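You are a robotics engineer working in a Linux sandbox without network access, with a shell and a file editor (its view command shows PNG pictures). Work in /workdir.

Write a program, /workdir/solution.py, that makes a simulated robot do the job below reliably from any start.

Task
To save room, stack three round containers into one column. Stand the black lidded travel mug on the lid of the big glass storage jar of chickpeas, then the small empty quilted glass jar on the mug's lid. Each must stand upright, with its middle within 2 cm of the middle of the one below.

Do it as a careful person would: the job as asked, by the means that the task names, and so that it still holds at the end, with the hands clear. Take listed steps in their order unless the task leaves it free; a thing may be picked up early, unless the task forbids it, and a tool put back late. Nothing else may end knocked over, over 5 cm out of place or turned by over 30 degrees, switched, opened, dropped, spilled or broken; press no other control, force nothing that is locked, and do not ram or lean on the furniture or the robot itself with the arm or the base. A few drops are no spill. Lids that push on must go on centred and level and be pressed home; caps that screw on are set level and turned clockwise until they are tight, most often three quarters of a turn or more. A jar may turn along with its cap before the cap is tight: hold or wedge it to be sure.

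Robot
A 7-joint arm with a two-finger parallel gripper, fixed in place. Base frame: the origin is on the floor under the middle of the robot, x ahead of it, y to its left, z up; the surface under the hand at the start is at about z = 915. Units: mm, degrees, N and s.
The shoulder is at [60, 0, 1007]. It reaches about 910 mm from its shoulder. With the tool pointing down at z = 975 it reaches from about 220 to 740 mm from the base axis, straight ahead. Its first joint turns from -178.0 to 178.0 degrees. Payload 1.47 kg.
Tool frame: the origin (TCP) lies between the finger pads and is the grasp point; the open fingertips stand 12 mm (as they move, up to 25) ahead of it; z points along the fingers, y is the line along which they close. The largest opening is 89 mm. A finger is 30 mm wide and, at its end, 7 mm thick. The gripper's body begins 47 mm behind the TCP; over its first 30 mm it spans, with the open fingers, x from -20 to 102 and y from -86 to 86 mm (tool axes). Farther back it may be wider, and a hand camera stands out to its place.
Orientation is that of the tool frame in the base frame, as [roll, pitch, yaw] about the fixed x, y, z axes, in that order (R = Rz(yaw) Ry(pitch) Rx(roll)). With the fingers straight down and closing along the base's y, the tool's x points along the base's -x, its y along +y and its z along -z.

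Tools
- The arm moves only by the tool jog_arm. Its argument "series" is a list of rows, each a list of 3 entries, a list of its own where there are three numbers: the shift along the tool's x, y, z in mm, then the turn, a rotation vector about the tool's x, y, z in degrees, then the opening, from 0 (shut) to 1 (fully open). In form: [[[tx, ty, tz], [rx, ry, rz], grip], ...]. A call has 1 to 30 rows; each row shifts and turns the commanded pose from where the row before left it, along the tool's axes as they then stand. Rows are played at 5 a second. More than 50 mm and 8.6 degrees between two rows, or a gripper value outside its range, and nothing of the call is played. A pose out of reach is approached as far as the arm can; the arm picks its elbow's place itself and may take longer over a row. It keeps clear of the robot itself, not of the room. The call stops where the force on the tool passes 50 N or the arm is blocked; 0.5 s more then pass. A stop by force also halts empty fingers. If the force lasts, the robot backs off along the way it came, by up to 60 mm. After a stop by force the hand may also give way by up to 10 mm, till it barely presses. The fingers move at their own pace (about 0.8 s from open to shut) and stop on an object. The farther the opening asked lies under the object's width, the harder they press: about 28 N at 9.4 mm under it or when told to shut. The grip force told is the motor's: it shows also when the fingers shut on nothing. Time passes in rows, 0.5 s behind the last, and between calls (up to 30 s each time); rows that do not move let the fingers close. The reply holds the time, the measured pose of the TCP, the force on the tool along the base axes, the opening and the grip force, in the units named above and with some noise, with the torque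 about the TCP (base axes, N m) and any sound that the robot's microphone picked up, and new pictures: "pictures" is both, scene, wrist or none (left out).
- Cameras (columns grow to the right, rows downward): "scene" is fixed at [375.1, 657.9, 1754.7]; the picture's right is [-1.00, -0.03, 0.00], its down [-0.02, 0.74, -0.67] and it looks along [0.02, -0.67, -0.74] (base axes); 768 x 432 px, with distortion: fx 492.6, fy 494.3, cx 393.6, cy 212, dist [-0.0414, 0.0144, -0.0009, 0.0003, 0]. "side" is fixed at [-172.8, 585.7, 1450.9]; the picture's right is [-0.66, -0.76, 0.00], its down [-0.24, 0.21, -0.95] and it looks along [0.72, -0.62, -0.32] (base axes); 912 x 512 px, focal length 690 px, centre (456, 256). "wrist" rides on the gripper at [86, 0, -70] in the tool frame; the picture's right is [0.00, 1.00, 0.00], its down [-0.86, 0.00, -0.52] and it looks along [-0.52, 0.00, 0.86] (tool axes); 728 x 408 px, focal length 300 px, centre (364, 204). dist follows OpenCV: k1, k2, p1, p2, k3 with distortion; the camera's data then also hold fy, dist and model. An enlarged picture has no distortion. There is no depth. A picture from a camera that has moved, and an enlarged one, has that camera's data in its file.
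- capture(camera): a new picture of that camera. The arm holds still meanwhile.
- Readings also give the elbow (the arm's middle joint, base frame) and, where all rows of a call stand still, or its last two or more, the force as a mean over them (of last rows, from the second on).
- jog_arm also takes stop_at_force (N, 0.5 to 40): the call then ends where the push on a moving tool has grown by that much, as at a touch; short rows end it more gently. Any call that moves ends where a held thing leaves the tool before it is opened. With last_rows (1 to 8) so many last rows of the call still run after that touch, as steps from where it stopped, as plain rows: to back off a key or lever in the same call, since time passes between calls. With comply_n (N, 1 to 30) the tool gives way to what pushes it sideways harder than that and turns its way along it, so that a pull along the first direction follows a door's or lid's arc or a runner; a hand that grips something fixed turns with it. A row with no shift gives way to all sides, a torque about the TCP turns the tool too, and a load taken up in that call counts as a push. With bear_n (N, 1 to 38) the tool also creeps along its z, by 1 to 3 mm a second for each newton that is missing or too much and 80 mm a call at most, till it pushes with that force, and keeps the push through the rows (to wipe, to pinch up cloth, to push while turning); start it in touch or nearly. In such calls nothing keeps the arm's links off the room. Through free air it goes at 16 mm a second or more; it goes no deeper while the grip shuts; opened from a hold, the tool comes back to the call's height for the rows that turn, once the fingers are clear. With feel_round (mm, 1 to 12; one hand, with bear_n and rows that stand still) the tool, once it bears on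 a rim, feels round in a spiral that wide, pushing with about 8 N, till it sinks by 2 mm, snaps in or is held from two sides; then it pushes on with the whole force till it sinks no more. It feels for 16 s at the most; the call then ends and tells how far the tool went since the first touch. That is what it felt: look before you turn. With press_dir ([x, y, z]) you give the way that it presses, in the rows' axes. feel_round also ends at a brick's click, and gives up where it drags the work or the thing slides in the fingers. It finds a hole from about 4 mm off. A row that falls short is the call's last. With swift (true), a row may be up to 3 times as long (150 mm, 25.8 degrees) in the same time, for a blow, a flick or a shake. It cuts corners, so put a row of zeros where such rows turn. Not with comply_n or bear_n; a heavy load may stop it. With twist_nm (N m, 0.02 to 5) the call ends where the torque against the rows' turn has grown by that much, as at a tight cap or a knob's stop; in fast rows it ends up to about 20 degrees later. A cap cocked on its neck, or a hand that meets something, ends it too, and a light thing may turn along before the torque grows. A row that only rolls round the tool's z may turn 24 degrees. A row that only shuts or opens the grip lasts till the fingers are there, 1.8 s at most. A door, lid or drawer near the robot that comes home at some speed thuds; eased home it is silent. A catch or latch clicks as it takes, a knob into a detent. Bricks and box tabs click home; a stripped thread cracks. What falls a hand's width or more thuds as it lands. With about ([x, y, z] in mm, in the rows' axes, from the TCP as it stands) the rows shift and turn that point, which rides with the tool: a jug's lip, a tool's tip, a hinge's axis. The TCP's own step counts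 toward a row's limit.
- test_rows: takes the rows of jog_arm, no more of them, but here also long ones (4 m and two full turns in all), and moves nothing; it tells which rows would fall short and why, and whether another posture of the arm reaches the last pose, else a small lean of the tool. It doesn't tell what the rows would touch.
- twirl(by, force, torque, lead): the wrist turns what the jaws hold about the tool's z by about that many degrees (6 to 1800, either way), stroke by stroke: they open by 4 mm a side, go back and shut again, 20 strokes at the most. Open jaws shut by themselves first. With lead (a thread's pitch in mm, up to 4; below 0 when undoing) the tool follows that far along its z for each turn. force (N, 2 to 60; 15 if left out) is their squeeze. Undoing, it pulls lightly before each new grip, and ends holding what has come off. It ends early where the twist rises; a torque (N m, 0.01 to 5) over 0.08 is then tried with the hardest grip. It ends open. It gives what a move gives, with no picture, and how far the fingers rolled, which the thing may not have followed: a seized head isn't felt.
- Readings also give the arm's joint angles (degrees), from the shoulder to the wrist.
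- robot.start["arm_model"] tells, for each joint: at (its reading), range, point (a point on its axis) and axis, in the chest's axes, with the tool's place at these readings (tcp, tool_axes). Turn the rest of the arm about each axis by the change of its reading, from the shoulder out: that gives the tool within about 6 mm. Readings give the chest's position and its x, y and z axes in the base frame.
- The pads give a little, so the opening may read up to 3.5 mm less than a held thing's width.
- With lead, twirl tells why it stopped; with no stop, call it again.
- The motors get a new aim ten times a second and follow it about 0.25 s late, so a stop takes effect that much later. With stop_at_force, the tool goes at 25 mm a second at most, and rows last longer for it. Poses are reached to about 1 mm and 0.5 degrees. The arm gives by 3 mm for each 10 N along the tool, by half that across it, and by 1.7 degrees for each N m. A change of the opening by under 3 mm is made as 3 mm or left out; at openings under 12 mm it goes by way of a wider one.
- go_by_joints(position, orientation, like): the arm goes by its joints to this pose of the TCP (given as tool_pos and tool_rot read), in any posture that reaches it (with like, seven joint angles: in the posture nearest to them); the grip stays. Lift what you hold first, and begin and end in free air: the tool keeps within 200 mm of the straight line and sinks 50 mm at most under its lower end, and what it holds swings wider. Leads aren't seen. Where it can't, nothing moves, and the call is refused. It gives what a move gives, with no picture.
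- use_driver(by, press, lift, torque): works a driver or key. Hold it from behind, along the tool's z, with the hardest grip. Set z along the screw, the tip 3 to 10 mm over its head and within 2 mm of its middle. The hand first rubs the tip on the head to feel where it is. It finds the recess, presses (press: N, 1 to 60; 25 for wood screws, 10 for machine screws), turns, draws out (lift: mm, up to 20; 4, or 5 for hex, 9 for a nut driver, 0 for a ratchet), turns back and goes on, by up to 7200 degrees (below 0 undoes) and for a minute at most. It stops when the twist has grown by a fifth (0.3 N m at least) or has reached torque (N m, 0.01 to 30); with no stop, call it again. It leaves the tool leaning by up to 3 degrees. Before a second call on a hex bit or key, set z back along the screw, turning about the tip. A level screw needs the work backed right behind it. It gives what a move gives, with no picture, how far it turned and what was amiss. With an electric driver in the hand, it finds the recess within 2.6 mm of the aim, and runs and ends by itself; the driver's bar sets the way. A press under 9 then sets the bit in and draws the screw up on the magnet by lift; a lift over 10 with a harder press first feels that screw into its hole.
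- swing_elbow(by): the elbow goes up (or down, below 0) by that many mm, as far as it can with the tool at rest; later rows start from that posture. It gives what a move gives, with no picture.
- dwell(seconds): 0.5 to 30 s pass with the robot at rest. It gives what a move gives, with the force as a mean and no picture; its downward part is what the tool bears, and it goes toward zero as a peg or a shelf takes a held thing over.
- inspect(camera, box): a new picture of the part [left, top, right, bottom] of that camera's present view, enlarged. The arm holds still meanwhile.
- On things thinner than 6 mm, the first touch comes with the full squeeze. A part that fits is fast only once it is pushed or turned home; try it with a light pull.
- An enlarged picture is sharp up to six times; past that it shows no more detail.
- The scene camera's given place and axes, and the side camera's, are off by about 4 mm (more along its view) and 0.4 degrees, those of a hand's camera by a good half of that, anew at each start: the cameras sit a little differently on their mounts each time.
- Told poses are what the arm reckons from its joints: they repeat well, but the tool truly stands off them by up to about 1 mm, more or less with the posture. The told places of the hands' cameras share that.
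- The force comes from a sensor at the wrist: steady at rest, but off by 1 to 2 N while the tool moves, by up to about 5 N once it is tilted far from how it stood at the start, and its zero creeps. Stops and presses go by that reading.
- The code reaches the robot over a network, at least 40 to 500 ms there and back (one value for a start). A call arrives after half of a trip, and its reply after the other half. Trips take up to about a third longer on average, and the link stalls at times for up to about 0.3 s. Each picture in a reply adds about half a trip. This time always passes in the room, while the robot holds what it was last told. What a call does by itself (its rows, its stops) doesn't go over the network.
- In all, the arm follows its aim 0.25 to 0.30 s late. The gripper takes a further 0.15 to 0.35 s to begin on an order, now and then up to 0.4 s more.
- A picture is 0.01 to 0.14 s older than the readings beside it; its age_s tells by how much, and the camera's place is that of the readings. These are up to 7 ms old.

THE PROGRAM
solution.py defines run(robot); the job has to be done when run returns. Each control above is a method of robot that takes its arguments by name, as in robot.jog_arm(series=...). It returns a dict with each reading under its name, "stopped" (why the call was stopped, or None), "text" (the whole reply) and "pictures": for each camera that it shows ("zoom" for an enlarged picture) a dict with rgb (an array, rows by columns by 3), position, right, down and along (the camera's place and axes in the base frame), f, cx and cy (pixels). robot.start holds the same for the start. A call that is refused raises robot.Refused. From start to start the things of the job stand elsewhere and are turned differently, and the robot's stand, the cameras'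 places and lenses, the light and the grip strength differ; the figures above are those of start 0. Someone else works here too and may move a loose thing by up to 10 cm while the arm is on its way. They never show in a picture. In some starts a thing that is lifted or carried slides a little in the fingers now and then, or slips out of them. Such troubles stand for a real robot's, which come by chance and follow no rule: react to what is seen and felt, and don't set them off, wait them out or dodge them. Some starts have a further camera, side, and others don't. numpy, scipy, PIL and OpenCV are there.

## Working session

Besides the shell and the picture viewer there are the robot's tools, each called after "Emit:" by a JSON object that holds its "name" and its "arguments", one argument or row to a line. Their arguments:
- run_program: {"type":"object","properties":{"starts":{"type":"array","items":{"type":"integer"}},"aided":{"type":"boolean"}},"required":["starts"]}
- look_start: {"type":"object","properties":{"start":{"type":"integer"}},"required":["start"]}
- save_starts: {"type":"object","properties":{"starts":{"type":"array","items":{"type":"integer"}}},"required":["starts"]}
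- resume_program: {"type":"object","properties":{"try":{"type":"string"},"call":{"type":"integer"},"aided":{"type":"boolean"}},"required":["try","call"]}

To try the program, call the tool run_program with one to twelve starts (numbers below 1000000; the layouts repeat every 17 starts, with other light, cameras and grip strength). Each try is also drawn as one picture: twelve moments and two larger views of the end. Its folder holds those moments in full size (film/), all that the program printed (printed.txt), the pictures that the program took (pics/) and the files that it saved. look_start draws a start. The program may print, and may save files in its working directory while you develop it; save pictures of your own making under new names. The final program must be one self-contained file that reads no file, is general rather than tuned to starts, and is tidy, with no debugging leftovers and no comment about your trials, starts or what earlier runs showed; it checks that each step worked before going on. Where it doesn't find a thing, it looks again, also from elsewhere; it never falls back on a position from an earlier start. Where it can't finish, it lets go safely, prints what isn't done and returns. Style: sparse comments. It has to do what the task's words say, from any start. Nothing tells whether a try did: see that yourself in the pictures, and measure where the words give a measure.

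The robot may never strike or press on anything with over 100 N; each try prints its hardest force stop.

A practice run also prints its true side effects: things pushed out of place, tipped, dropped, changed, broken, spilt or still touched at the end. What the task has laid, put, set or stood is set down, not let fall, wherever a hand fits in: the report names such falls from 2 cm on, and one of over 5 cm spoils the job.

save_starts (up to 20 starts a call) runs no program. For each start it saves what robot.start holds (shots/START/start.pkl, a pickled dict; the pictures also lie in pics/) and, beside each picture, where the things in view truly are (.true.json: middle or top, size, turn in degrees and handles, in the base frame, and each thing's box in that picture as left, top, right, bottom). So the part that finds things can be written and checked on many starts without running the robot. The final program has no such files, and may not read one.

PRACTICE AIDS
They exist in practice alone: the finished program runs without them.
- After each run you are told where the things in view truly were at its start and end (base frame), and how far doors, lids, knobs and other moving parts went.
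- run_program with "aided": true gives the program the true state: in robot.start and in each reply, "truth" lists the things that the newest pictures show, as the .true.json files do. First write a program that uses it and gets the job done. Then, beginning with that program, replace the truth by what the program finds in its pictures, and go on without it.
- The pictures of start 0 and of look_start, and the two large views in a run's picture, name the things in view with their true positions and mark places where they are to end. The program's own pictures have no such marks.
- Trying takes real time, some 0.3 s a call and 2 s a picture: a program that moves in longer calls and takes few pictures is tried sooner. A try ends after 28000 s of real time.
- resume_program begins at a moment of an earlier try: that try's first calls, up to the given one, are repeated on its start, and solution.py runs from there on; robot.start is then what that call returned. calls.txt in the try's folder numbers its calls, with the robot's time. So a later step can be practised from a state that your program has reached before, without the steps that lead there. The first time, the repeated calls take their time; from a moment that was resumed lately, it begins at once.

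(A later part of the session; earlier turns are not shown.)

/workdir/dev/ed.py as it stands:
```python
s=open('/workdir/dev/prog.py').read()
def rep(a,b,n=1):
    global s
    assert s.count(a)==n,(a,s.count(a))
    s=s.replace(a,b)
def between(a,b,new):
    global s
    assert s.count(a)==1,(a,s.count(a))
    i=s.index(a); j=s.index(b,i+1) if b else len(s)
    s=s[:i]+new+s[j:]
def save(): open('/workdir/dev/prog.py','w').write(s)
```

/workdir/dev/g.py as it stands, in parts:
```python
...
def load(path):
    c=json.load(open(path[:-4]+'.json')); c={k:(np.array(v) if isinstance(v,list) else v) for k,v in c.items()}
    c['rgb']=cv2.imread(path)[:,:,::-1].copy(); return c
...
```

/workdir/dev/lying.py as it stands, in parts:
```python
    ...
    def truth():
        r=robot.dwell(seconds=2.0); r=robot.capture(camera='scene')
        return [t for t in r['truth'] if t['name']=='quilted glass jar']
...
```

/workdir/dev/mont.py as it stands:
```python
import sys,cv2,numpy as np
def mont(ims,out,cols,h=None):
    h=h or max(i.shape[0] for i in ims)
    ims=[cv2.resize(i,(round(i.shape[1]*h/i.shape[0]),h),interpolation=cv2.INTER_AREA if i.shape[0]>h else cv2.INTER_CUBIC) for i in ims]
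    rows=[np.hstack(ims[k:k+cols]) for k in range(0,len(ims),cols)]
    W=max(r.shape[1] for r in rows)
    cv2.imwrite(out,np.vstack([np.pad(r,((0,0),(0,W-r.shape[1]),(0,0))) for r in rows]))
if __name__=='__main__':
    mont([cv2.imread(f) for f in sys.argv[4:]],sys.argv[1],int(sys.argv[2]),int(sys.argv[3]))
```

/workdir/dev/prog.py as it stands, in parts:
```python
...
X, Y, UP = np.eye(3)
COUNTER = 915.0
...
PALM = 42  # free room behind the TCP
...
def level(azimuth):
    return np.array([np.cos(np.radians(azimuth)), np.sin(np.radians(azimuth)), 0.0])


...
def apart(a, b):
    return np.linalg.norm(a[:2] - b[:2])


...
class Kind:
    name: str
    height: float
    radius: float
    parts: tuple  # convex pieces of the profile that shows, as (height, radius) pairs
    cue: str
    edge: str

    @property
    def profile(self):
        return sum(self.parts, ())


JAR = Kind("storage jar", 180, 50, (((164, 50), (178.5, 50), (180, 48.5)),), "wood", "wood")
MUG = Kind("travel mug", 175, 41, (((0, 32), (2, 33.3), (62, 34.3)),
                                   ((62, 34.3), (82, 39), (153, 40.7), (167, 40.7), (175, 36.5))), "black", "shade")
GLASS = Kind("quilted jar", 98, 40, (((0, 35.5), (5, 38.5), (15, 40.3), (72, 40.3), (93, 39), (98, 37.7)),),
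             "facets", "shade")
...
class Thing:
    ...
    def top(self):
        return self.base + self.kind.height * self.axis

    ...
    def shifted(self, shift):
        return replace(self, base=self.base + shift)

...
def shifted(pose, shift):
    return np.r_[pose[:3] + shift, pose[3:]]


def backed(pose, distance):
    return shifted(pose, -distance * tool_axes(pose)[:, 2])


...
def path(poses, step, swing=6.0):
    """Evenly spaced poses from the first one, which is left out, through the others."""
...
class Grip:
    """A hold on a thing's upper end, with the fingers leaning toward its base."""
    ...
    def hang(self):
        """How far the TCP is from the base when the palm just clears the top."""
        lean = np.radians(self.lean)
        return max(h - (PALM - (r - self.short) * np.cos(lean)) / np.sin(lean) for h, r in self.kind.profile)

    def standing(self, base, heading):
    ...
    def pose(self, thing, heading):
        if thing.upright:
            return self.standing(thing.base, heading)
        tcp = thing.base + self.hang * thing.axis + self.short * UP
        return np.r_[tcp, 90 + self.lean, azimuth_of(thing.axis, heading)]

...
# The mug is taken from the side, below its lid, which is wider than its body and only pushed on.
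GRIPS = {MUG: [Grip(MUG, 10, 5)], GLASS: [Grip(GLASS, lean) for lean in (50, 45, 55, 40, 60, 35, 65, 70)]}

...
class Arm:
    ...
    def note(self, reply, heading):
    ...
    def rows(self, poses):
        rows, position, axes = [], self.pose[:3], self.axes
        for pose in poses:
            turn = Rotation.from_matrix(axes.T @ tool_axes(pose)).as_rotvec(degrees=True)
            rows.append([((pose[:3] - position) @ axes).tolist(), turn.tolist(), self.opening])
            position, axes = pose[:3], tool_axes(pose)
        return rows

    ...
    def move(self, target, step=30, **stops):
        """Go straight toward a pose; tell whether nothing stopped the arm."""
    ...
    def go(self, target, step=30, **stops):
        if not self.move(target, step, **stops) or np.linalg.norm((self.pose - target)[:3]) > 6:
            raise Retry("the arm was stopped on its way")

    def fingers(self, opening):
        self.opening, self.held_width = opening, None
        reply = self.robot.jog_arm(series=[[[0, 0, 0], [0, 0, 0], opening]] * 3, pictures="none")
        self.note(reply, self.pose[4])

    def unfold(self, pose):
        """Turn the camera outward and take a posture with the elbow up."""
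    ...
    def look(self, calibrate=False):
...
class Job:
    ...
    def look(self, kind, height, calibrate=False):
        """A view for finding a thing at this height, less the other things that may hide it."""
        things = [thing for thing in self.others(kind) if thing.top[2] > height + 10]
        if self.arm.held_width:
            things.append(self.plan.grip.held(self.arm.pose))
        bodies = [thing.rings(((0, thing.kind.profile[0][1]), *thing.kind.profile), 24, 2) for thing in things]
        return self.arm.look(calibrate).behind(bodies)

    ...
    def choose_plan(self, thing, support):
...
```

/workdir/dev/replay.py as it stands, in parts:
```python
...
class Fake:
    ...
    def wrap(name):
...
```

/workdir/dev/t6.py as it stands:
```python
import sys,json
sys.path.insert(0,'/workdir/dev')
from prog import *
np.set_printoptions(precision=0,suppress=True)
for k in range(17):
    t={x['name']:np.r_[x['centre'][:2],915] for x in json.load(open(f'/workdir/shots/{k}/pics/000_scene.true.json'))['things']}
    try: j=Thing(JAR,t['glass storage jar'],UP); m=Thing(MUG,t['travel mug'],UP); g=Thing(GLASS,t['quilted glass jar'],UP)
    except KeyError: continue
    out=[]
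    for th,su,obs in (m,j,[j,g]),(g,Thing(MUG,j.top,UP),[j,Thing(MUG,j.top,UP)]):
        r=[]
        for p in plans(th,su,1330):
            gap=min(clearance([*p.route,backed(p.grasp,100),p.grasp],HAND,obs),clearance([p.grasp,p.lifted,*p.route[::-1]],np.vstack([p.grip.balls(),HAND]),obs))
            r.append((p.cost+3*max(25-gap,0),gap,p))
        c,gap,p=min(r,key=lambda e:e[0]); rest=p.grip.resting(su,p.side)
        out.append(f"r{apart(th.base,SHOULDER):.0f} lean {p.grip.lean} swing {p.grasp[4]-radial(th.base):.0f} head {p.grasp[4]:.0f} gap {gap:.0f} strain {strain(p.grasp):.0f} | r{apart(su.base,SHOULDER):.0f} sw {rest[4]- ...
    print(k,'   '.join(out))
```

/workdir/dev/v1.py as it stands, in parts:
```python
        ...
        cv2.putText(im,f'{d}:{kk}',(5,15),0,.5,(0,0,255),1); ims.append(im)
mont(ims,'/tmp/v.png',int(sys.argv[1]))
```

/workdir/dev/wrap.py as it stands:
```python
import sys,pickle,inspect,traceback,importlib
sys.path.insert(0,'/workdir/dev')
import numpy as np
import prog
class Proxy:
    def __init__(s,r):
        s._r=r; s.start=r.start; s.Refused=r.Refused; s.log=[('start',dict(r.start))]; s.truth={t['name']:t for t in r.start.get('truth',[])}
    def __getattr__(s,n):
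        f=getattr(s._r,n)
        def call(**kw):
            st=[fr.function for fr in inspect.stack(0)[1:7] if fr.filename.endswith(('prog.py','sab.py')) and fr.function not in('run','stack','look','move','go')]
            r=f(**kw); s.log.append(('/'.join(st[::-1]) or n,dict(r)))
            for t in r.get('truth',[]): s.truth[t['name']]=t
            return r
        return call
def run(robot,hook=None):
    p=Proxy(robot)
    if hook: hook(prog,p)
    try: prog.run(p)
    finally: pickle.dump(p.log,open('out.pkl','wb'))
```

```bash
cd /workdir/dev; du -sh ../runs/013_start4 ../runs/013_start6; python - <<'E'
from ed import *
between("    def move(self, target, step=30, **stops):","    def go(self",'''    def move(self, target, step=30, **stops):
        """Go straight toward a pose; tell whether nothing stopped the arm."""
        for _ in range(3):
            poses = path([self.pose, target], step)
            reply = self.robot.jog_arm(series=self.rows(poses[:30]), pictures="none", **stops)
            self.note(reply, (self.pose[4] + poses[:30][-1][4]) / 2)
            if reply["stopped"] or len(poses) <= 30:
                return not reply["stopped"]
        return False

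''')
save()
E
python - <<'E'
import pickle,glob,cv2,numpy as np
from mont import mont
ims=[]
for f in sorted(glob.glob('/workdir/runs/013_*/lying.pkl')):
    D=pickle.load(open(f,'rb')); print(f,[(d['tag'],d['pic']['rgb'].shape[:2],round(d['pic']['f'])) for d in D])
    for d in D:
        if d['tag'] in('far','zoom59','low'):
            im=d['pic']['rgb'][...,::-1].copy(); cv2.putText(im,f.split('/')[-2]+d['tag'],(5,25),0,.8,(0,0,255),2); ims.append(im)
    if D[-1]['tag']!='low': ims.append(ims[-1]*0)
mont(ims,'/tmp/v.png',3,290)
E
```

```text
11M	../runs/013_start4
9.7M	../runs/013_start6
/workdir/runs/013_start0/lying.pkl [('far', (408, 728), 300), ('quad', (408, 728), 546), ('quad', (408, 728), 546), ('quad', (408, 728), 546), ('over', (408, 728), 300), ('zoom', (408, 728), 1199), ('over59', (408, 728), 300), ('zoom59', (408, 728), 1199), ('low', (408, 728), 300)]
/workdir/runs/013_start1/lying.pkl [('far', (408, 728), 300), ('quad', (408, 728), 546), ('quad', (408, 728), 546), ('quad', (408, 728), 546), ('over', (408, 728), 300), ('zoom', (408, 728), 1199), ('over59', (408, 728), 300), ('zoom59', (408, 728), 1199), ('low', (408, 728), 300)]
/workdir/runs/013_start10/lying.pkl [('far', (408, 728), 300), ('quad', (408, 728), 546), ('quad', (408, 728), 546), ('quad', (408, 728), 546), ('over', (408, 728), 300), ('zoom', (408, 728), 1199), ('over59', (408, 728), 300), ('zoom59', (408, 728), 1199), ('low', (408, 728), 300)]
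/workdir/runs/013_start2/lying.pkl [('far', (408, 728), 300), ('quad', (408, 728), 546), ('quad', (408, 728), 546), ('quad', (408, 728), 546), ('over', (408, 728), 300), ('zoom', (408, 728), 1199), ('over59', (408, 728), 300), ('zoom59', (408, 728), 1199), ('low', (408, 728), 300)]
/workdir/runs/013_start3/lying.pkl [('far', (408, 728), 300), ('quad', (408, 728), 546), ('quad', (408, 728), 546), ('quad', (408, 728), 546), ('over', (408, 728), 300), ('zoom', (408, 728), 1199), ('over59', (408, 728), 300), ('zoom59', (408, 728), 1199), ('low', (408, 728), 300)]
/workdir/runs/013_start7/lying.pkl [('far', (408, 728), 300), ('quad', (408, 728), 546), ('quad', (408, 728), 546), ('quad', (408, 728), 546), ('over', (408, 728), 300), ('zoom', (408, 728), 1199), ('over59', (408, 728), 300), ('zoom59', (408, 728), 1199), ('low', (408, 728), 300)]
/workdir/runs/013_start8/lying.pkl [('far', (408, 728), 300), ('quad', (408, 728), 546), ('quad', (408, 728), 546), ('quad', (408, 728), 546), ('over', (408, 728), 300), ('zoom', (408, 728), 1199), ('over59', (408, 728), 300), ('zoom59', (408, 728), 1199), ('low', (408, 728), 300)]
```

View /tmp/v.png

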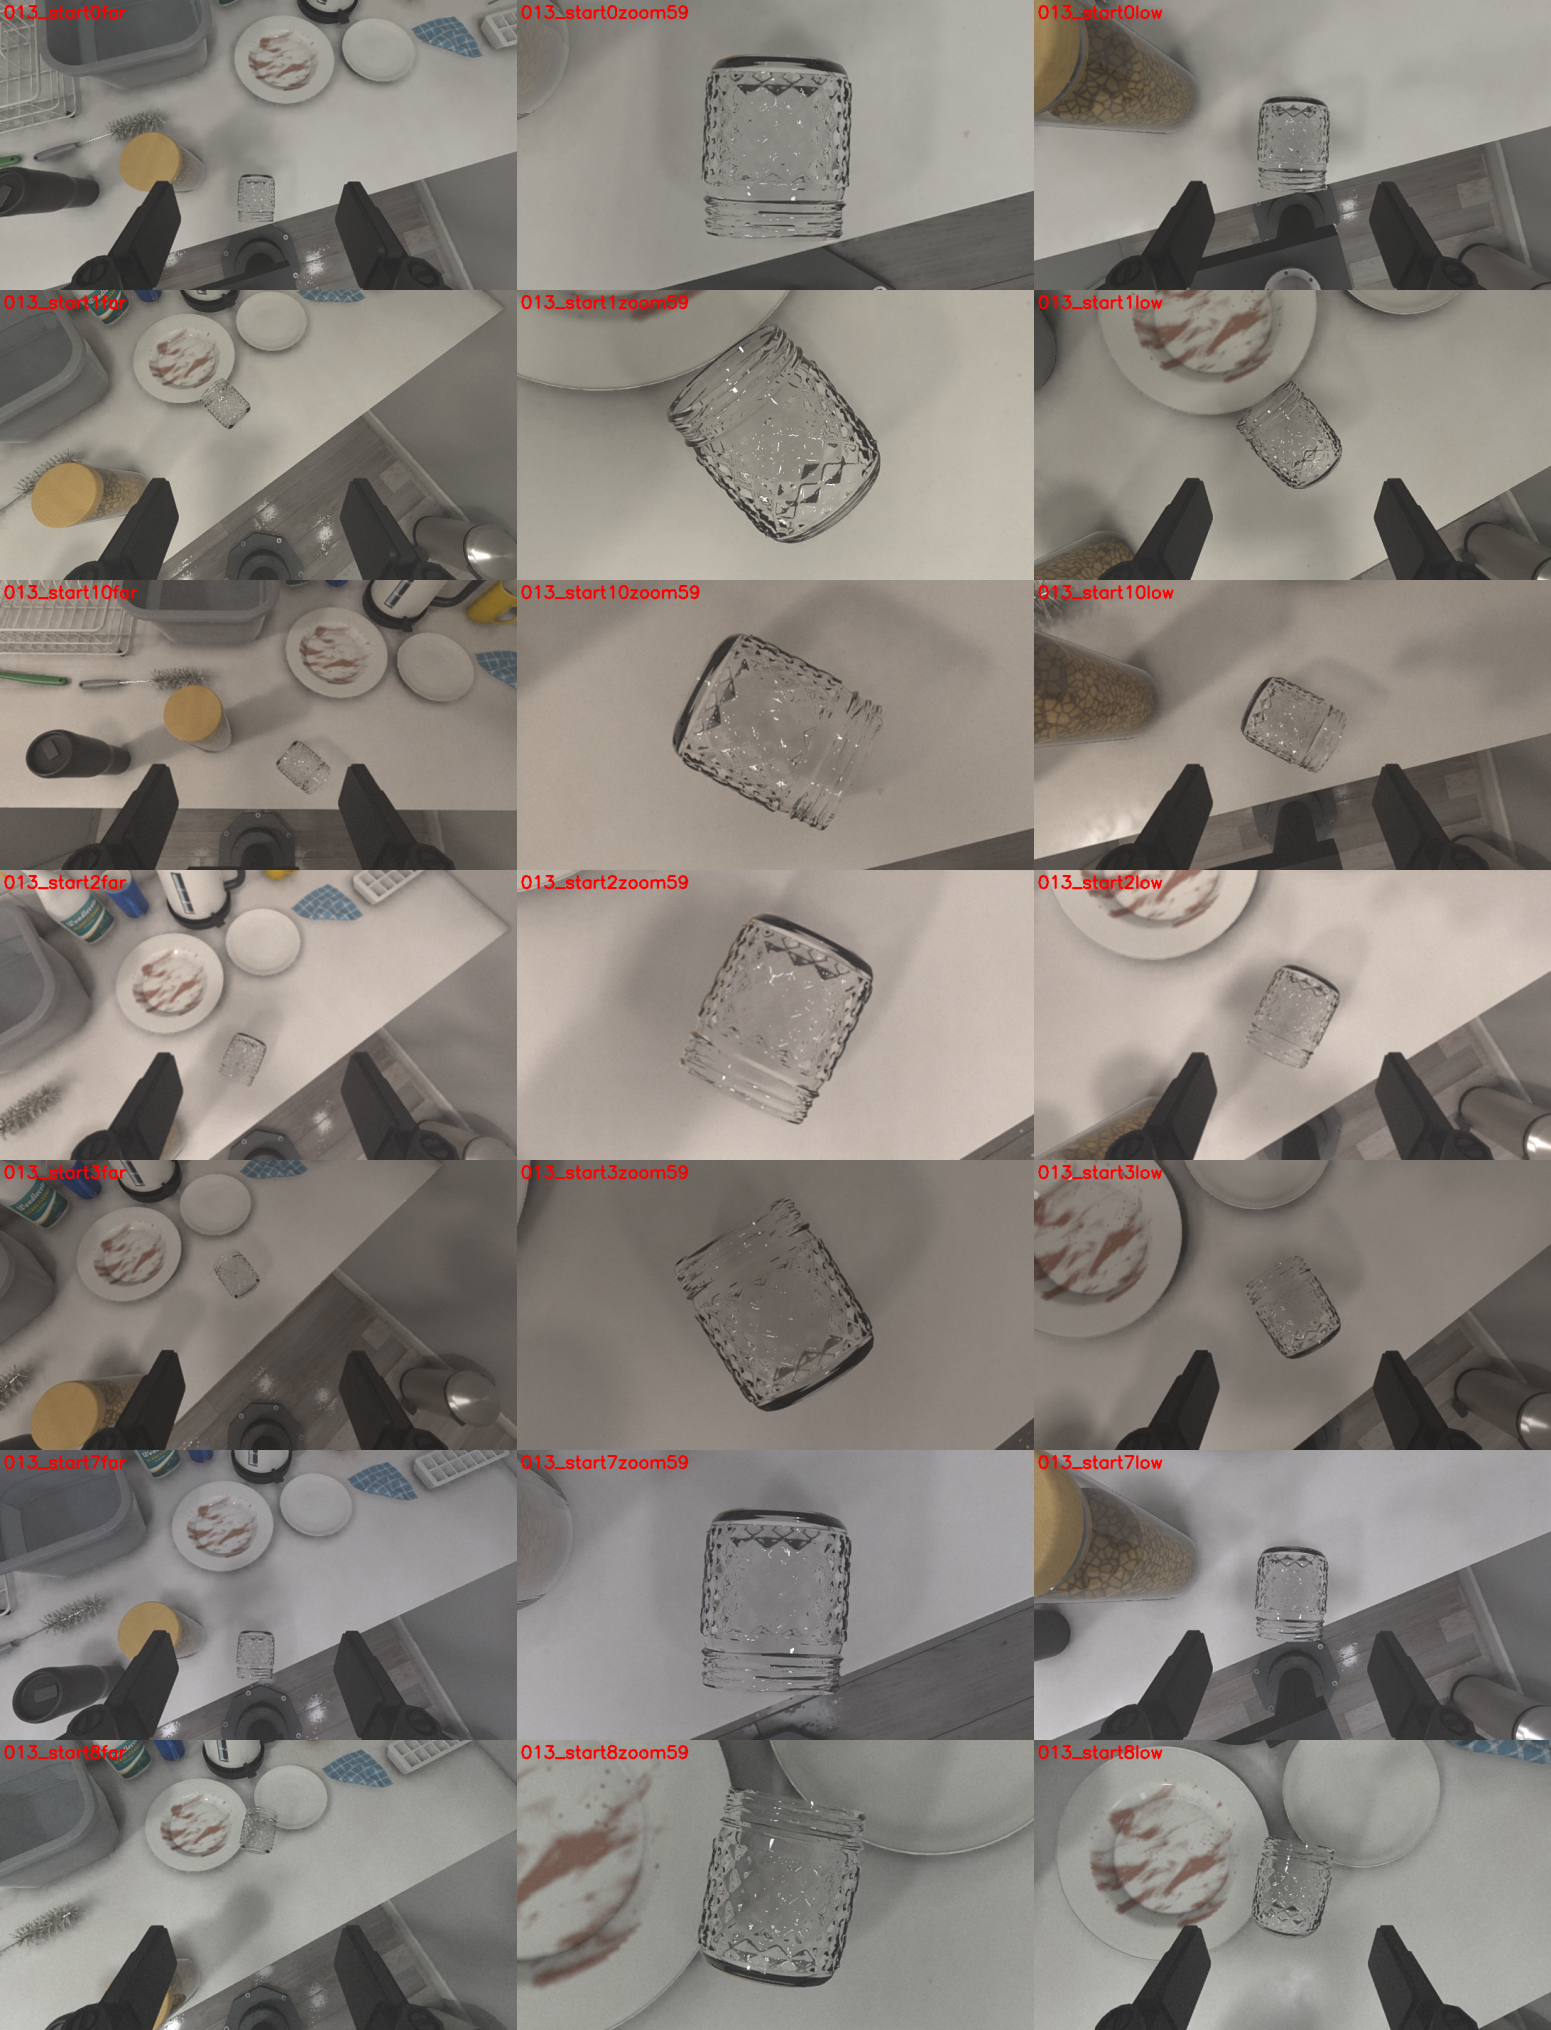

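```bash
cd /workdir/dev; python - <<'E'
from ed import *
rep('''    radius: float
    parts: tuple''','''    radius: float
    hold: float  # the best height for the fingers
    parts: tuple''')
rep('JAR = Kind("storage jar", 180, 50, (','JAR = Kind("storage jar", 180, 50, 0, (')
rep('''MUG = Kind("travel mug", 175, 41, (((0, 32), (2, 33.3), (62, 34.3)),
                                   ((62, 34.3)''','''MUG = Kind("travel mug", 175, 41, 134, (((0, 32), (2, 33.3), (62, 34.3)),
                                        ((62, 34.3)''')
rep('GLASS = Kind("quilted jar", 98, 40, (','GLASS = Kind("quilted jar", 98, 40, 55, (')
rep('''        """How far the TCP is from the base when the palm just clears the top."""
        lean = np.radians(self.lean)
        return max(h - (PALM - (r - self.short) * np.cos(lean)) / np.sin(lean) for h, r in self.kind.profile)
''','''        """How far the TCP is from the base; the palm has to clear the top."""
        lean = np.radians(max(self.lean, 1))
        clear = [h - (PALM - (r - self.short) * np.cos(lean)) / np.sin(lean) for h, r in self.kind.profile]
        return max(self.kind.hold, *clear)
''')
rep("MUG: [Grip(MUG, 10, 5)]","MUG: [Grip(MUG, 0, 3)]")
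save()
s=open('wrap.py').read()
s=s.replace("            r=f(**kw);","            if len(s.log)>900 or time.time()-s.t0>900: raise SystemExit('watchdog')\n            r=f(**kw);").replace("import sys,pickle","import time,sys,pickle").replace("s._r=r;","s._r=r; s.t0=time.time();")
open('wrap.py','w').write(s)
E
python t6.py
cat > slips.py <<'E'
import sys,pickle
sys.path.insert(0,'/workdir/dev')
import numpy as np, prog, wrap
from prog import *
def run(robot,lean=50,short=0,squeeze=None,cycles=8,kind=GLASS):
    robot=wrap.Proxy(robot); job=Job(robot); a=job.arm
    name='quilted glass jar' if kind is GLASS else 'travel mug'
    prog.GRIPS[kind]=[Grip(kind,lean,short)]
    def th(k,n): return Thing(k,np.r_[robot.truth[n]['centre'][:2],COUNTER],UP)
    a.unfold(np.array([350.0,0,1330,46,0]))
    for k,n in (JAR,'glass storage jar'),(MUG,'travel mug'),(GLASS,'quilted glass jar'): job.known[k]=th(k,n)
    try: plan=job.choose_plan(job.known[kind],Thing(MUG,job.known[JAR].top,UP) if kind is GLASS else job.known[JAR])
    except Retry: print('no plan'); return
    a.move(plan.route[0]); a.move(backed(plan.grasp,100)); robot.capture(camera='scene')
    home=job.known[kind].base; ev=[]
    for c in range(cycles):
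        t=robot.truth[name]
        if t['tilt']>20 or apart(np.array(t['centre']),home)>110 or t['centre'][2]<900: break
        g=plan.grip.pose(th(kind,name),plan.grasp[4])
        a.move(backed(g,70)); t=robot.truth[name]; g=plan.grip.pose(th(kind,name),plan.grasp[4]); a.move(backed(g,70))
        g=plan.grip.pose(th(kind,name),plan.grasp[4]); a.move(g,step=20)
        a.fingers(0.0 if squeeze is None else (79-squeeze)/89); a.held_width=a.width; f=robot.log[-1][1]['grasp_force']
        c0=np.array(robot.truth[name]['centre'])-a.pose[:3]
        try:
            a.move(shifted(g,130*UP),step=5); a.move(shifted(g,35*UP),step=10)
            d=np.array(robot.truth[name]['centre'])-a.pose[:3]-c0
            if np.linalg.norm(d)>3: ev.append(f"c{c} slide {d.round()} t{robot.truth[name]['tilt']} w{a.width}")
            if d[2]<-40 or (kind is MUG and robot.truth[name]['centre'][2]<993 and d[2]<-20 and a.force[2]>-1): ev.append('maybe cap'); 
            a.move(shifted(g,0*UP),step=4,stop_at_force=4)
        except Retry:
            z=a.pose[2]-g[2]; robot.dwell(seconds=1.5); t=robot.truth[name]
            d=np.array(t['centre'])-g[:3]
            ev.append(f"c{c} OUT at {z:.0f}: ahead {d@level(g[4]):.0f} aside {d@level(g[4]+90):.0f} tilt {t['tilt']}")
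        a.fingers(1.0); a.move(backed(a.pose,70))
    print('force',f,'cycles',c+1,ev)
E
cat > ../solution.py <<'E'
import sys
sys.path.insert(0,'/workdir/dev')
import slips
def run(robot): slips.run(robot)
E
```

```text
0 r538 lean 0 swing -40 head -5 gap 116 strain 0 | r431 sw -45 0   r453 lean 50 swing 0 head -15 gap 42 strain 0 | r431 sw 0 0
1 r500 lean 0 swing -45 head -8 gap 245 strain 0 | r533 sw -30 0   r567 lean 50 swing 0 head -36 gap 170 strain 0 | r533 sw 0 0
2 r521 lean 0 swing -40 head -11 gap 193 strain 0 | r454 sw -45 0   r674 lean 50 swing 0 head -35 gap 102 strain 0 | r454 sw 0 0
3 r514 lean 0 swing -40 head -26 gap 67 strain 0 | r470 sw -30 2   r572 lean 50 swing 0 head -44 gap 177 strain 0 | r470 sw 0 0
4 r453 lean 0 swing -50 head -15 gap 177 strain 0 | r525 sw -30 0   r464 lean 50 swing 0 head -19 gap 89 strain 0 | r525 sw 0 0
5 r311 lean 0 swing -70 head -59 gap 130 strain 2 | r464 sw -45 0   r467 lean 50 swing 0 head -45 gap 116 strain 0 | r464 sw 0 0
6 r414 lean 0 swing -55 head -20 gap 138 strain 0 | r402 sw -45 0   r544 lean 50 swing 0 head -49 gap 200 strain 0 | r402 sw 0 0
7 r475 lean 0 swing -45 head -23 gap 90 strain 0 | r468 sw -30 3   r530 lean 50 swing 0 head -24 gap 42 strain 0 | r468 sw 0 0
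8 r427 lean 0 swing -50 head -36 gap 25 strain 0 | r421 sw -45 0   r573 lean 50 swing 0 head -22 gap 41 strain 0 | r421 sw 0 0
9 r475 lean 0 swing -45 head -14 gap 75 strain 0 | r455 sw -45 0   r427 lean 50 swing 0 head -24 gap 110 strain 12 | r455 sw 0 0
10 r535 lean 0 swing -40 head -0 gap 136 strain 0 | r495 sw -30 0   r494 lean 50 swing 55 head 55 gap 26 strain 0 | r495 sw 0 0
11 r474 lean 0 swing -45 head 3 gap 205 strain 0 | r417 sw -45 0   r528 lean 50 swing 0 head -34 gap 157 strain 0 | r417 sw 0 0
12 r442 lean 0 swing -50 head -12 gap 45 strain 0 | r392 sw -45 0   r405 lean 55 swing 0 head -19 gap 107 strain 9 | r392 sw 0 0
13 r440 lean 0 swing -50 head -16 gap 203 strain 0 | r592 sw -30 0   r357 lean 50 swing 50 head 42 gap 145 strain 0 | r592 sw 0 28
14 r494 lean 0 swing -45 head -23 gap 151 strain 0 | r609 sw -30 0   r523 lean 50 swing 0 head -21 gap 105 strain 0 | r609 sw 0 36
15 r575 lean 0 swing -30 head 10 gap 181 strain 4 | r377 sw -45 0   r372 lean 50 swing 45 head 27 gap 56 strain 0 | r377 sw 0 0
16 r537 lean 0 swing -40 head -5 gap 216 strain 0 | r373 sw -45 0   r487 lean 50 swing 0 head -40 gap 95 strain 0 | r373 sw 0 0
```

Emit:
{"name": "run_program", "arguments": {
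  "starts": [66,25,3,16,47,30,62,64],
  "aided": true
}}

```text
start 66: the program ran to its end; ended at 156 s after 78 calls; force stops 0; side effects: none; picture: runs/014_start66/film.png
truly, at the start (base frame, mm): travel mug middle [499.0, 372.0, 991.0], turned -7.0 degrees; glass storage jar middle [435.0, 37.0, 997.0], turned -160.0 degrees; quilted glass jar middle [413.0, -117.0, 964.0], turned -26.0 degrees; lid middle [435.0, 37.0, 1082.0], turned -160.0 degrees; lid middle [499.0, 372.0, 1075.0], turned -7.0 degrees
truly, at the end (base frame, mm): travel mug middle [499.0, 372.0, 991.0], turned -7.0 degrees; glass storage jar middle [435.0, 38.0, 997.0], turned -160.0 degrees; quilted glass jar middle [432.0, -65.0, 964.0], turned 1.0 degrees; lid middle [435.0, 38.0, 1082.0], turned -160.0 degrees; dinner plate middle [765.0, -255.0, 927.0], turned -90.0 degrees
force 21.9 cycles 8 ['c0 OUT at 58: ahead 11 aside -3 tilt 0', 'c1 slide [-1. -0. -4.] t1 w78.3', 'c4 OUT at 55: ahead 12 aside 39 tilt 14', 'c5 slide [-0.  0. -4.] t0 w78.3']

start 25: the program ran to its end; ended at 172 s after 80 calls; force stops 0; side effects: none; picture: runs/014_start25/film.png
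truly, at the start (base frame, mm): travel mug middle [474.0, 105.0, 991.0], turned 2.0 degrees; glass storage jar middle [481.0, -10.0, 997.0], turned -6.0 degrees; quilted glass jar middle [590.0, -217.0, 964.0], turned 167.0 degrees; lid middle [481.0, -10.0, 1082.0], turned -6.0 degrees; lid middle [474.0, 105.0, 1075.0], turned 2.0 degrees
truly, at the end (base frame, mm): travel mug middle [474.0, 105.0, 991.0], turned 2.0 degrees; glass storage jar middle [481.0, -10.0, 997.0], turned -6.0 degrees; quilted glass jar middle [659.0, -299.0, 964.0], turned 158.0 degrees; dinner plate middle [815.0, -205.0, 927.0], turned -90.0 degrees; side plate middle [775.0, -465.0, 925.0], turned -90.0 degrees; lid middle [481.0, -10.0, 1082.0], turned -6.0 degrees; lid middle [474.0, 105.0, 1075.0], turned 2.0 degrees; blue dish cloth middle [766.0, -686.0, 919.0], its own corners [[784.0, -689.0, 917.0], [685.0, -755.0, 919.0], [830.0, -743.0, 916.0], [823.0, -598.0, 918.0]], 73% lying open
truly, parts that move: kettle switch turns from 0 (shut) to 14 (open) degrees: 0 at the start, 0 to 0 on the way, 0 at the end
force 27.4 cycles 8 ['c1 OUT at 84: ahead 5 aside -5 tilt 0', 'c3 slide [-0. -0. -6.] t1 w78.5', 'c6 slide [-0. -0. -6.] t1 w78.5']

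start 3: the program ran to its end; ended at 169 s after 71 calls; force stops 0; side effects: quilted jar tipped; picture: runs/014_start3/film.png
truly, at the start (base frame, mm): travel mug middle [559.0, 124.0, 991.0], turned -19.0 degrees; glass storage jar middle [528.0, -43.0, 997.0], turned -8.0 degrees; quilted glass jar middle [472.0, -397.0, 964.0], turned -117.0 degrees; lid middle [528.0, -43.0, 1082.0], turned -8.0 degrees; lid middle [559.0, 124.0, 1075.0], turned -19.0 degrees
truly, at the end (base frame, mm): travel mug middle [559.0, 124.0, 991.0], turned -19.0 degrees; glass storage jar middle [528.0, -43.0, 997.0], turned -8.0 degrees; quilted glass jar middle [520.0, -509.0, 955.0], turned -159.0 degrees; lid middle [528.0, -43.0, 1082.0], turned -8.0 degrees; side plate middle [775.0, -515.0, 925.0], turned -90.0 degrees; dinner plate middle [815.0, -255.0, 927.0], turned -90.0 degrees
truly, parts that move: kettle switch turns from 0 (shut) to 14 (open) degrees: 0 at the start, 0 to 0 on the way, 0 at the end
force 22.7 cycles 8 ['c0 slide [  1.  -1. -16.] t0 w78.8', 'c1 slide [ 0.  0. -8.] t2 w78.5', 'c4 slide [  2.  -1. -40.] t1 w78.8', 'maybe cap', 'c6 OUT at 100: ahead 107 aside -49 tilt 89']

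start 16: the program ran to its end; ended at 178 s after 79 calls; force stops 0; side effects: none; picture: runs/014_start16/film.png
truly, at the start (base frame, mm): travel mug middle [500.0, 307.0, 991.0], turned 109.0 degrees; glass storage jar middle [431.0, -40.0, 997.0], turned -159.0 degrees; quilted glass jar middle [431.0, -316.0, 964.0], turned 63.0 degrees; lid middle [500.0, 307.0, 1075.0], turned 109.0 degrees; lid middle [431.0, -40.0, 1082.0], turned -159.0 degrees
truly, at the end (base frame, mm): travel mug middle [500.0, 307.0, 991.0], turned 109.0 degrees; glass storage jar middle [431.0, -40.0, 997.0], turned -159.0 degrees; quilted glass jar middle [453.0, -336.0, 964.0], turned 62.0 degrees; lid middle [431.0, -40.0, 1082.0], turned -159.0 degrees; dinner plate middle [715.0, -255.0, 927.0], turned -90.0 degrees; side plate middle [675.0, -515.0, 925.0], turned -90.0 degrees; kettle switch middle [778.0, -444.0, 953.0], turned to 0.0 degrees (shut 0.0, open 14.0)
truly, parts that move: kettle switch turns from 0 (shut) to 14 (open) degrees: 0 at the start, 0 to 0 on the way, 0 at the end
force 27.5 cycles 8 ['c1 slide [  4.  -3. -32.] t0 w78.8', 'c7 OUT at 73: ahead 21 aside 2 tilt 0']

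start 47: the program ran to its end; ended at 166 s after 81 calls; force stops 0; side effects: none; picture: runs/014_start47/film.png
truly, at the start (base frame, mm): travel mug middle [424.0, 248.0, 991.0], turned 24.0 degrees; glass storage jar middle [651.0, -41.0, 997.0], turned 12.0 degrees; quilted glass jar middle [413.0, -51.0, 964.0], turned 151.0 degrees; lid middle [651.0, -41.0, 1082.0], turned 12.0 degrees; lid middle [424.0, 248.0, 1075.0], turned 24.0 degrees
truly, at the end (base frame, mm): travel mug middle [424.0, 248.0, 991.0], turned 24.0 degrees; glass storage jar middle [651.0, -41.0, 997.0], turned 12.0 degrees; quilted glass jar middle [459.0, -105.0, 964.0], turned 146.0 degrees; lid middle [651.0, -41.0, 1082.0], turned 12.0 degrees; dinner plate middle [765.0, -255.0, 927.0], turned -90.0 degrees; lid middle [424.0, 248.0, 1075.0], turned 24.0 degrees
force 27.8 cycles 8 ['c0 slide [ -1.   0. -20.] t0 w79.5', 'c1 slide [ -0.   1. -41.] t0 w78.8', 'maybe cap', 'c2 slide [  4.   4. -35.] t7 w78.8', 'c3 slide [ -1.  -1. -11.] t3 w78.5', 'c5 slide [-1. -0. -6.] t1 w78.5']

start 30: the program ran to its end; ended at 91 s after 43 calls; force stops 0; side effects: quilted jar tipped; picture: runs/014_start30/film.png
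truly, at the start (base frame, mm): travel mug middle [424.0, 248.0, 991.0], turned 24.0 degrees; glass storage jar middle [651.0, -41.0, 997.0], turned 12.0 degrees; quilted glass jar middle [413.0, -51.0, 964.0], turned 151.0 degrees; lid middle [424.0, 248.0, 1075.0], turned 24.0 degrees; lid middle [651.0, -41.0, 1082.0], turned 12.0 degrees
truly, at the end (base frame, mm): travel mug middle [424.0, 248.0, 991.0], turned 24.0 degrees; glass storage jar middle [651.0, -41.0, 997.0], turned 12.0 degrees; quilted glass jar middle [524.0, -111.0, 955.0], turned 71.0 degrees; lid middle [651.0, -41.0, 1082.0], turned 12.0 degrees; lid middle [424.0, 248.0, 1075.0], turned 24.0 degrees
force 25.9 cycles 5 ['c3 OUT at 113: ahead 44 aside -116 tilt 89']

start 62: the program ran to its end; ended at 179 s after 79 calls; force stops 0; side effects: none; picture: runs/014_start62/film.png
truly, at the start (base frame, mm): travel mug middle [378.0, 351.0, 991.0], turned -128.0 degrees; glass storage jar middle [474.0, 53.0, 997.0], turned 100.0 degrees; quilted glass jar middle [499.0, -293.0, 964.0], turned 14.0 degrees; lid middle [474.0, 53.0, 1082.0], turned 100.0 degrees; lid middle [378.0, 351.0, 1075.0], turned -128.0 degrees
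truly, at the end (base frame, mm): travel mug middle [378.0, 351.0, 991.0], turned -128.0 degrees; glass storage jar middle [474.0, 53.0, 997.0], turned 100.0 degrees; quilted glass jar middle [515.0, -298.0, 964.0], turned 17.0 degrees; dinner plate middle [715.0, -255.0, 927.0], turned -90.0 degrees; lid middle [474.0, 53.0, 1082.0], turned 100.0 degrees; side plate middle [675.0, -515.0, 925.0], turned -90.0 degrees; kettle switch middle [778.0, -444.0, 953.0], turned to 0.0 degrees (shut 0.0, open 14.0); kettle lid middle [888.0, -448.0, 1130.0], turned to -0.0 degrees (shut 0.0, open 82.0)
truly, parts that move: kettle switch turns from 0 (shut) to 14 (open) degrees: 0 at the start, 0 to 0 on the way, 0 at the end; kettle lid turns from 0 (shut) to 82 (open) degrees: -0 at the start, -0 to -0 on the way, -0 at the end
force 27.5 cycles 8 ['c1 slide [-1. -1. -7.] t2 w78.4', 'c2 slide [  1.  -1. -18.] t0 w78.4', 'c3 slide [-1.  0. -5.] t1 w78.4', 'c6 OUT at 55: ahead 12 aside 1 tilt 0', 'c7 slide [  0.  -1. -39.] t0 w78.8']

start 64: the program ran to its end; ended at 172 s after 79 calls; force stops 0; side effects: none; picture: runs/014_start64/film.png
truly, at the start (base frame, mm): travel mug middle [424.0, 248.0, 991.0], turned 24.0 degrees; glass storage jar middle [651.0, -41.0, 997.0], turned 12.0 degrees; quilted glass jar middle [413.0, -51.0, 964.0], turned 151.0 degrees; lid middle [651.0, -41.0, 1082.0], turned 12.0 degrees; lid middle [424.0, 248.0, 1075.0], turned 24.0 degrees
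truly, at the end (base frame, mm): travel mug middle [424.0, 248.0, 991.0], turned 24.0 degrees; glass storage jar middle [651.0, -41.0, 997.0], turned 12.0 degrees; quilted glass jar middle [421.0, -91.0, 964.0], turned 144.0 degrees; lid middle [651.0, -41.0, 1082.0], turned 12.0 degrees; lid middle [424.0, 248.0, 1075.0], turned 24.0 degrees; dinner plate middle [765.0, -255.0, 927.0], turned -90.0 degrees
force 27.6 cycles 8 ['c2 OUT at 67: ahead -1 aside -4 tilt 0', 'c4 slide [  5.   4. -41.] t9 w78.8', 'maybe cap', 'c5 OUT at 60: ahead 5 aside 2 tilt 0']
```

```bash
cd /workdir/dev; python - <<'E'
s=open('slips.py').read()
s=s.replace("            if d[2]<-40 or (kind is MUG and robot.truth[name]['centre'][2]<993 and d[2]<-20 and a.force[2]>-1): ev.append('maybe cap'); \n","")
s=s.replace("a.move(shifted(g,130*UP),step=5); a.move(shifted(g,35*UP),step=10)\n","a.move(shifted(g,130*UP),step=5); robot.capture(camera='wrist')\n")
s=s.replace("            a.move(shifted(g,0*UP),step=4,stop_at_force=4)","""            if d[2]<-80: ev.append('CAP '+str(robot.truth[name])); break
            a.move(shifted(g,(15-d[2])*UP),step=15); a.move(shifted(g,0*UP),step=2,stop_at_force=4)""")
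s=s.replace("    print('force'","    pickle.dump(robot.log,open('out.pkl','wb'))\n    print('force'")
s=s.replace("a.move(backed(plan.grasp,100)); robot.capture(camera='scene')","a.move(backed(plan.grasp,100)); a.look(True); robot.capture(camera='scene')")
open('slips.py','w').write(s)
E
cat > ../solution.py <<'E'
import sys
sys.path.insert(0,'/workdir/dev')
import slips,prog
def run(robot): slips.run(robot,0,3,kind=prog.MUG,cycles=7)
E
```

```text
(no output)
```

Emit:
{"name": "run_program", "arguments": {
  "starts": [66,25,3,16,47,30,62,64],
  "aided": true
}}

```text
start 66: the program ran to its end; ended at 147 s after 79 calls; force stops 0; side effects: none; picture: runs/015_start66/film.png
truly, at the start (base frame, mm): travel mug middle [499.0, 372.0, 991.0], turned -7.0 degrees; glass storage jar middle [435.0, 37.0, 997.0], turned -160.0 degrees; quilted glass jar middle [413.0, -117.0, 964.0], turned -26.0 degrees; lid middle [435.0, 37.0, 1082.0], turned -160.0 degrees; lid middle [499.0, 372.0, 1075.0], turned -7.0 degrees
truly, at the end (base frame, mm): travel mug middle [497.0, 363.0, 991.0], turned -19.0 degrees; glass storage jar middle [435.0, 37.0, 997.0], turned -160.0 degrees; quilted glass jar middle [413.0, -117.0, 964.0], turned -26.0 degrees; lid middle [497.0, 363.0, 1075.0], turned -19.0 degrees; bottle brush middle [670.0, 250.0, 947.0], turned -87.0 degrees; lid middle [435.0, 37.0, 1082.0], turned -160.0 degrees; dish brush middle [680.0, 580.0, 935.0], turned 88.0 degrees
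truly, parts that move: top drawer slides from 0 (shut) to 575 (open) mm: 0 at the start, 0 to 0 on the way, 0 at the end
force 21.9 cycles 7 ['c1 slide [ 1.  0. -5.] t0 w78.8', 'c2 slide [ 1.  0. -5.] t0 w79.2']

start 25: the program ran to its end; ended at 34 s after 18 calls; force stops 0; side effects: travel mug tipped; travel mug/cap was pushed out of place; travel mug/cap came off; travel mug/cap is still touched; travel mug was dropped, not set down; travel mug/cap was dropped, not set down; picture: runs/015_start25/film.png
truly, at the start (base frame, mm): travel mug middle [474.0, 105.0, 991.0], turned 2.0 degrees; glass storage jar middle [481.0, -10.0, 997.0], turned -6.0 degrees; quilted glass jar middle [590.0, -217.0, 964.0], turned 167.0 degrees; lid middle [481.0, -10.0, 1082.0], turned -6.0 degrees; lid middle [474.0, 105.0, 1075.0], turned 2.0 degrees
truly, at the end (base frame, mm): travel mug middle [573.0, 44.0, 954.0], turned 47.0 degrees; glass storage jar middle [481.0, -10.0, 997.0], turned -6.0 degrees; quilted glass jar middle [590.0, -217.0, 964.0], turned 167.0 degrees; lid middle [481.0, -10.0, 1082.0], turned -6.0 degrees; bottle brush middle [720.0, 300.0, 947.0], turned -87.0 degrees
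force 27.2 cycles 2 ['c0 OUT at 130: ahead 119 aside 8 tilt 86']

start 3: the program ran to its end; ended at 174 s after 80 calls; force stops 0; side effects: none; picture: runs/015_start3/film.png
truly, at the start (base frame, mm): travel mug middle [559.0, 124.0, 991.0], turned -19.0 degrees; glass storage jar middle [528.0, -43.0, 997.0], turned -8.0 degrees; quilted glass jar middle [472.0, -397.0, 964.0], turned -117.0 degrees; lid middle [528.0, -43.0, 1082.0], turned -8.0 degrees; lid middle [559.0, 124.0, 1075.0], turned -19.0 degrees
truly, at the end (base frame, mm): travel mug middle [551.0, 127.0, 991.0], turned -27.0 degrees; glass storage jar middle [528.0, -43.0, 997.0], turned -8.0 degrees; quilted glass jar middle [472.0, -397.0, 964.0], turned -117.0 degrees; lid middle [551.0, 127.0, 1075.0], turned -27.0 degrees; lid middle [528.0, -43.0, 1082.0], turned -8.0 degrees; bottle brush middle [720.0, 250.0, 947.0], turned -87.0 degrees
force 23.3 cycles 7 ['c0 slide [-1.  0. -3.] t0 w78.0']

start 16: the program ran to its end; ended at 165 s after 79 calls; force stops 0; side effects: none; picture: runs/015_start16/film.png
truly, at the start (base frame, mm): travel mug middle [500.0, 307.0, 991.0], turned 109.0 degrees; glass storage jar middle [431.0, -40.0, 997.0], turned -159.0 degrees; quilted glass jar middle [431.0, -316.0, 964.0], turned 63.0 degrees; lid middle [500.0, 307.0, 1075.0], turned 109.0 degrees; lid middle [431.0, -40.0, 1082.0], turned -159.0 degrees
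truly, at the end (base frame, mm): travel mug middle [502.0, 307.0, 991.0], turned 104.0 degrees; glass storage jar middle [431.0, -40.0, 997.0], turned -159.0 degrees; quilted glass jar middle [431.0, -316.0, 964.0], turned 63.0 degrees; lid middle [502.0, 307.0, 1075.0], turned 104.0 degrees; bottle brush middle [620.0, 250.0, 947.0], turned -87.0 degrees; lid middle [431.0, -40.0, 1082.0], turned -159.0 degrees; top drawer middle [621.0, 470.0, 790.0], slid to 0.0 (shut 0.0, open 575.0); dish brush middle [630.0, 580.0, 935.0], turned 88.0 degrees
truly, parts that move: top drawer slides from 0 (shut) to 575 (open) mm: 0 at the start, 0 to 0 on the way, 0 at the end
force 27.8 cycles 7 ['c1 slide [ 0. -0. -4.] t0 w79.2']

start 47: the program ran to its end; ended at 152 s after 80 calls; force stops 0; side effects: none; picture: runs/015_start47/film.png
truly, at the start (base frame, mm): travel mug middle [424.0, 248.0, 991.0], turned 24.0 degrees; glass storage jar middle [651.0, -41.0, 997.0], turned 12.0 degrees; quilted glass jar middle [413.0, -51.0, 964.0], turned 151.0 degrees; lid middle [651.0, -41.0, 1082.0], turned 12.0 degrees; lid middle [424.0, 248.0, 1075.0], turned 24.0 degrees
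truly, at the end (base frame, mm): travel mug middle [420.0, 241.0, 991.0], turned 27.0 degrees; glass storage jar middle [651.0, -41.0, 997.0], turned 12.0 degrees; quilted glass jar middle [413.0, -51.0, 964.0], turned 151.0 degrees; lid middle [420.0, 241.0, 1075.0], turned 27.0 degrees; bottle brush middle [670.0, 250.0, 947.0], turned -87.0 degrees; lid middle [651.0, -41.0, 1082.0], turned 12.0 degrees
truly, parts that move: top drawer slides from 0 (shut) to 575 (open) mm: 0 at the start, 0 to 0 on the way, 0 at the end
force 28.2 cycles 7 ['c0 slide [ 0.  0. -6.] t0 w79.2', 'c1 slide [-1.  0. -3.] t0 w78.8', 'c3 slide [-1.  1. -6.] t0 w77.2', 'c5 slide [-0.  0. -6.] t0 w77.2']

start 30: the program ran to its end; ended at 155 s after 79 calls; force stops 0; side effects: none; picture: runs/015_start30/film.png
truly, at the start (base frame, mm): travel mug middle [424.0, 248.0, 991.0], turned 24.0 degrees; glass storage jar middle [651.0, -41.0, 997.0], turned 12.0 degrees; quilted glass jar middle [413.0, -51.0, 964.0], turned 151.0 degrees; lid middle [424.0, 248.0, 1075.0], turned 24.0 degrees; lid middle [651.0, -41.0, 1082.0], turned 12.0 degrees
truly, at the end (base frame, mm): travel mug middle [404.0, 260.0, 991.0], turned 58.0 degrees; glass storage jar middle [651.0, -41.0, 997.0], turned 12.0 degrees; quilted glass jar middle [413.0, -51.0, 964.0], turned 151.0 degrees; lid middle [404.0, 260.0, 1075.0], turned 58.0 degrees; bottle brush middle [670.0, 250.0, 947.0], turned -87.0 degrees
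truly, parts that move: top drawer slides from 0 (shut) to 575 (open) mm: 0 at the start, 0 to 0 on the way, 0 at the end
force 26.0 cycles 7 ['c1 slide [ 0. -0. -5.] t0 w79.1', 'c4 slide [-3.  1. -5.] t0 w77.3', 'c6 slide [-3.  1. -4.] t0 w77.3']

start 62: the program ran to its end; ended at 165 s after 79 calls; force stops 0; side effects: none; picture: runs/015_start62/film.png
truly, at the start (base frame, mm): travel mug middle [378.0, 351.0, 991.0], turned -128.0 degrees; glass storage jar middle [474.0, 53.0, 997.0], turned 100.0 degrees; quilted glass jar middle [499.0, -293.0, 964.0], turned 14.0 degrees; lid middle [474.0, 53.0, 1082.0], turned 100.0 degrees; lid middle [378.0, 351.0, 1075.0], turned -128.0 degrees
truly, at the end (base frame, mm): travel mug middle [349.0, 340.0, 991.0], turned -176.0 degrees; glass storage jar middle [474.0, 53.0, 997.0], turned 100.0 degrees; quilted glass jar middle [499.0, -293.0, 964.0], turned 14.0 degrees; lid middle [349.0, 341.0, 1075.0], turned 178.0 degrees; lid middle [474.0, 53.0, 1082.0], turned 100.0 degrees; bottle brush middle [620.0, 250.0, 947.0], turned -87.0 degrees
truly, parts that move: top drawer slides from 0 (shut) to 575 (open) mm: 0 at the start, 0 to 0 on the way, 0 at the end
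force 27.6 cycles 7 ['c0 slide [ 1.  1. -5.] t1 w77.2', 'c2 slide [-3.  0. -6.] t0 w77.2', 'c6 slide [-3. -0. -5.] t0 w77.2']

start 64: the program ran to its end; ended at 166 s after 80 calls; force stops 0; side effects: none; picture: runs/015_start64/film.png
truly, at the start (base frame, mm): travel mug middle [424.0, 248.0, 991.0], turned 24.0 degrees; glass storage jar middle [651.0, -41.0, 997.0], turned 12.0 degrees; quilted glass jar middle [413.0, -51.0, 964.0], turned 151.0 degrees; lid middle [651.0, -41.0, 1082.0], turned 12.0 degrees; lid middle [424.0, 248.0, 1075.0], turned 24.0 degrees
truly, at the end (base frame, mm): travel mug middle [426.0, 250.0, 991.0], turned 26.0 degrees; glass storage jar middle [651.0, -41.0, 997.0], turned 12.0 degrees; quilted glass jar middle [413.0, -51.0, 964.0], turned 151.0 degrees; lid middle [426.0, 250.0, 1075.0], turned 26.0 degrees; bottle brush middle [670.0, 250.0, 947.0], turned -87.0 degrees; lid middle [651.0, -41.0, 1082.0], turned 12.0 degrees
truly, parts that move: top drawer slides from 0 (shut) to 575 (open) mm: 0 at the start, 0 to 0 on the way, 0 at the end
force 27.3 cycles 7 ['c0 slide [-1. -0. -4.] t0 w79.2', 'c1 slide [-0.  1. -5.] t0 w79.2', 'c3 slide [ 0.  0. -6.] t0 w78.8']
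```

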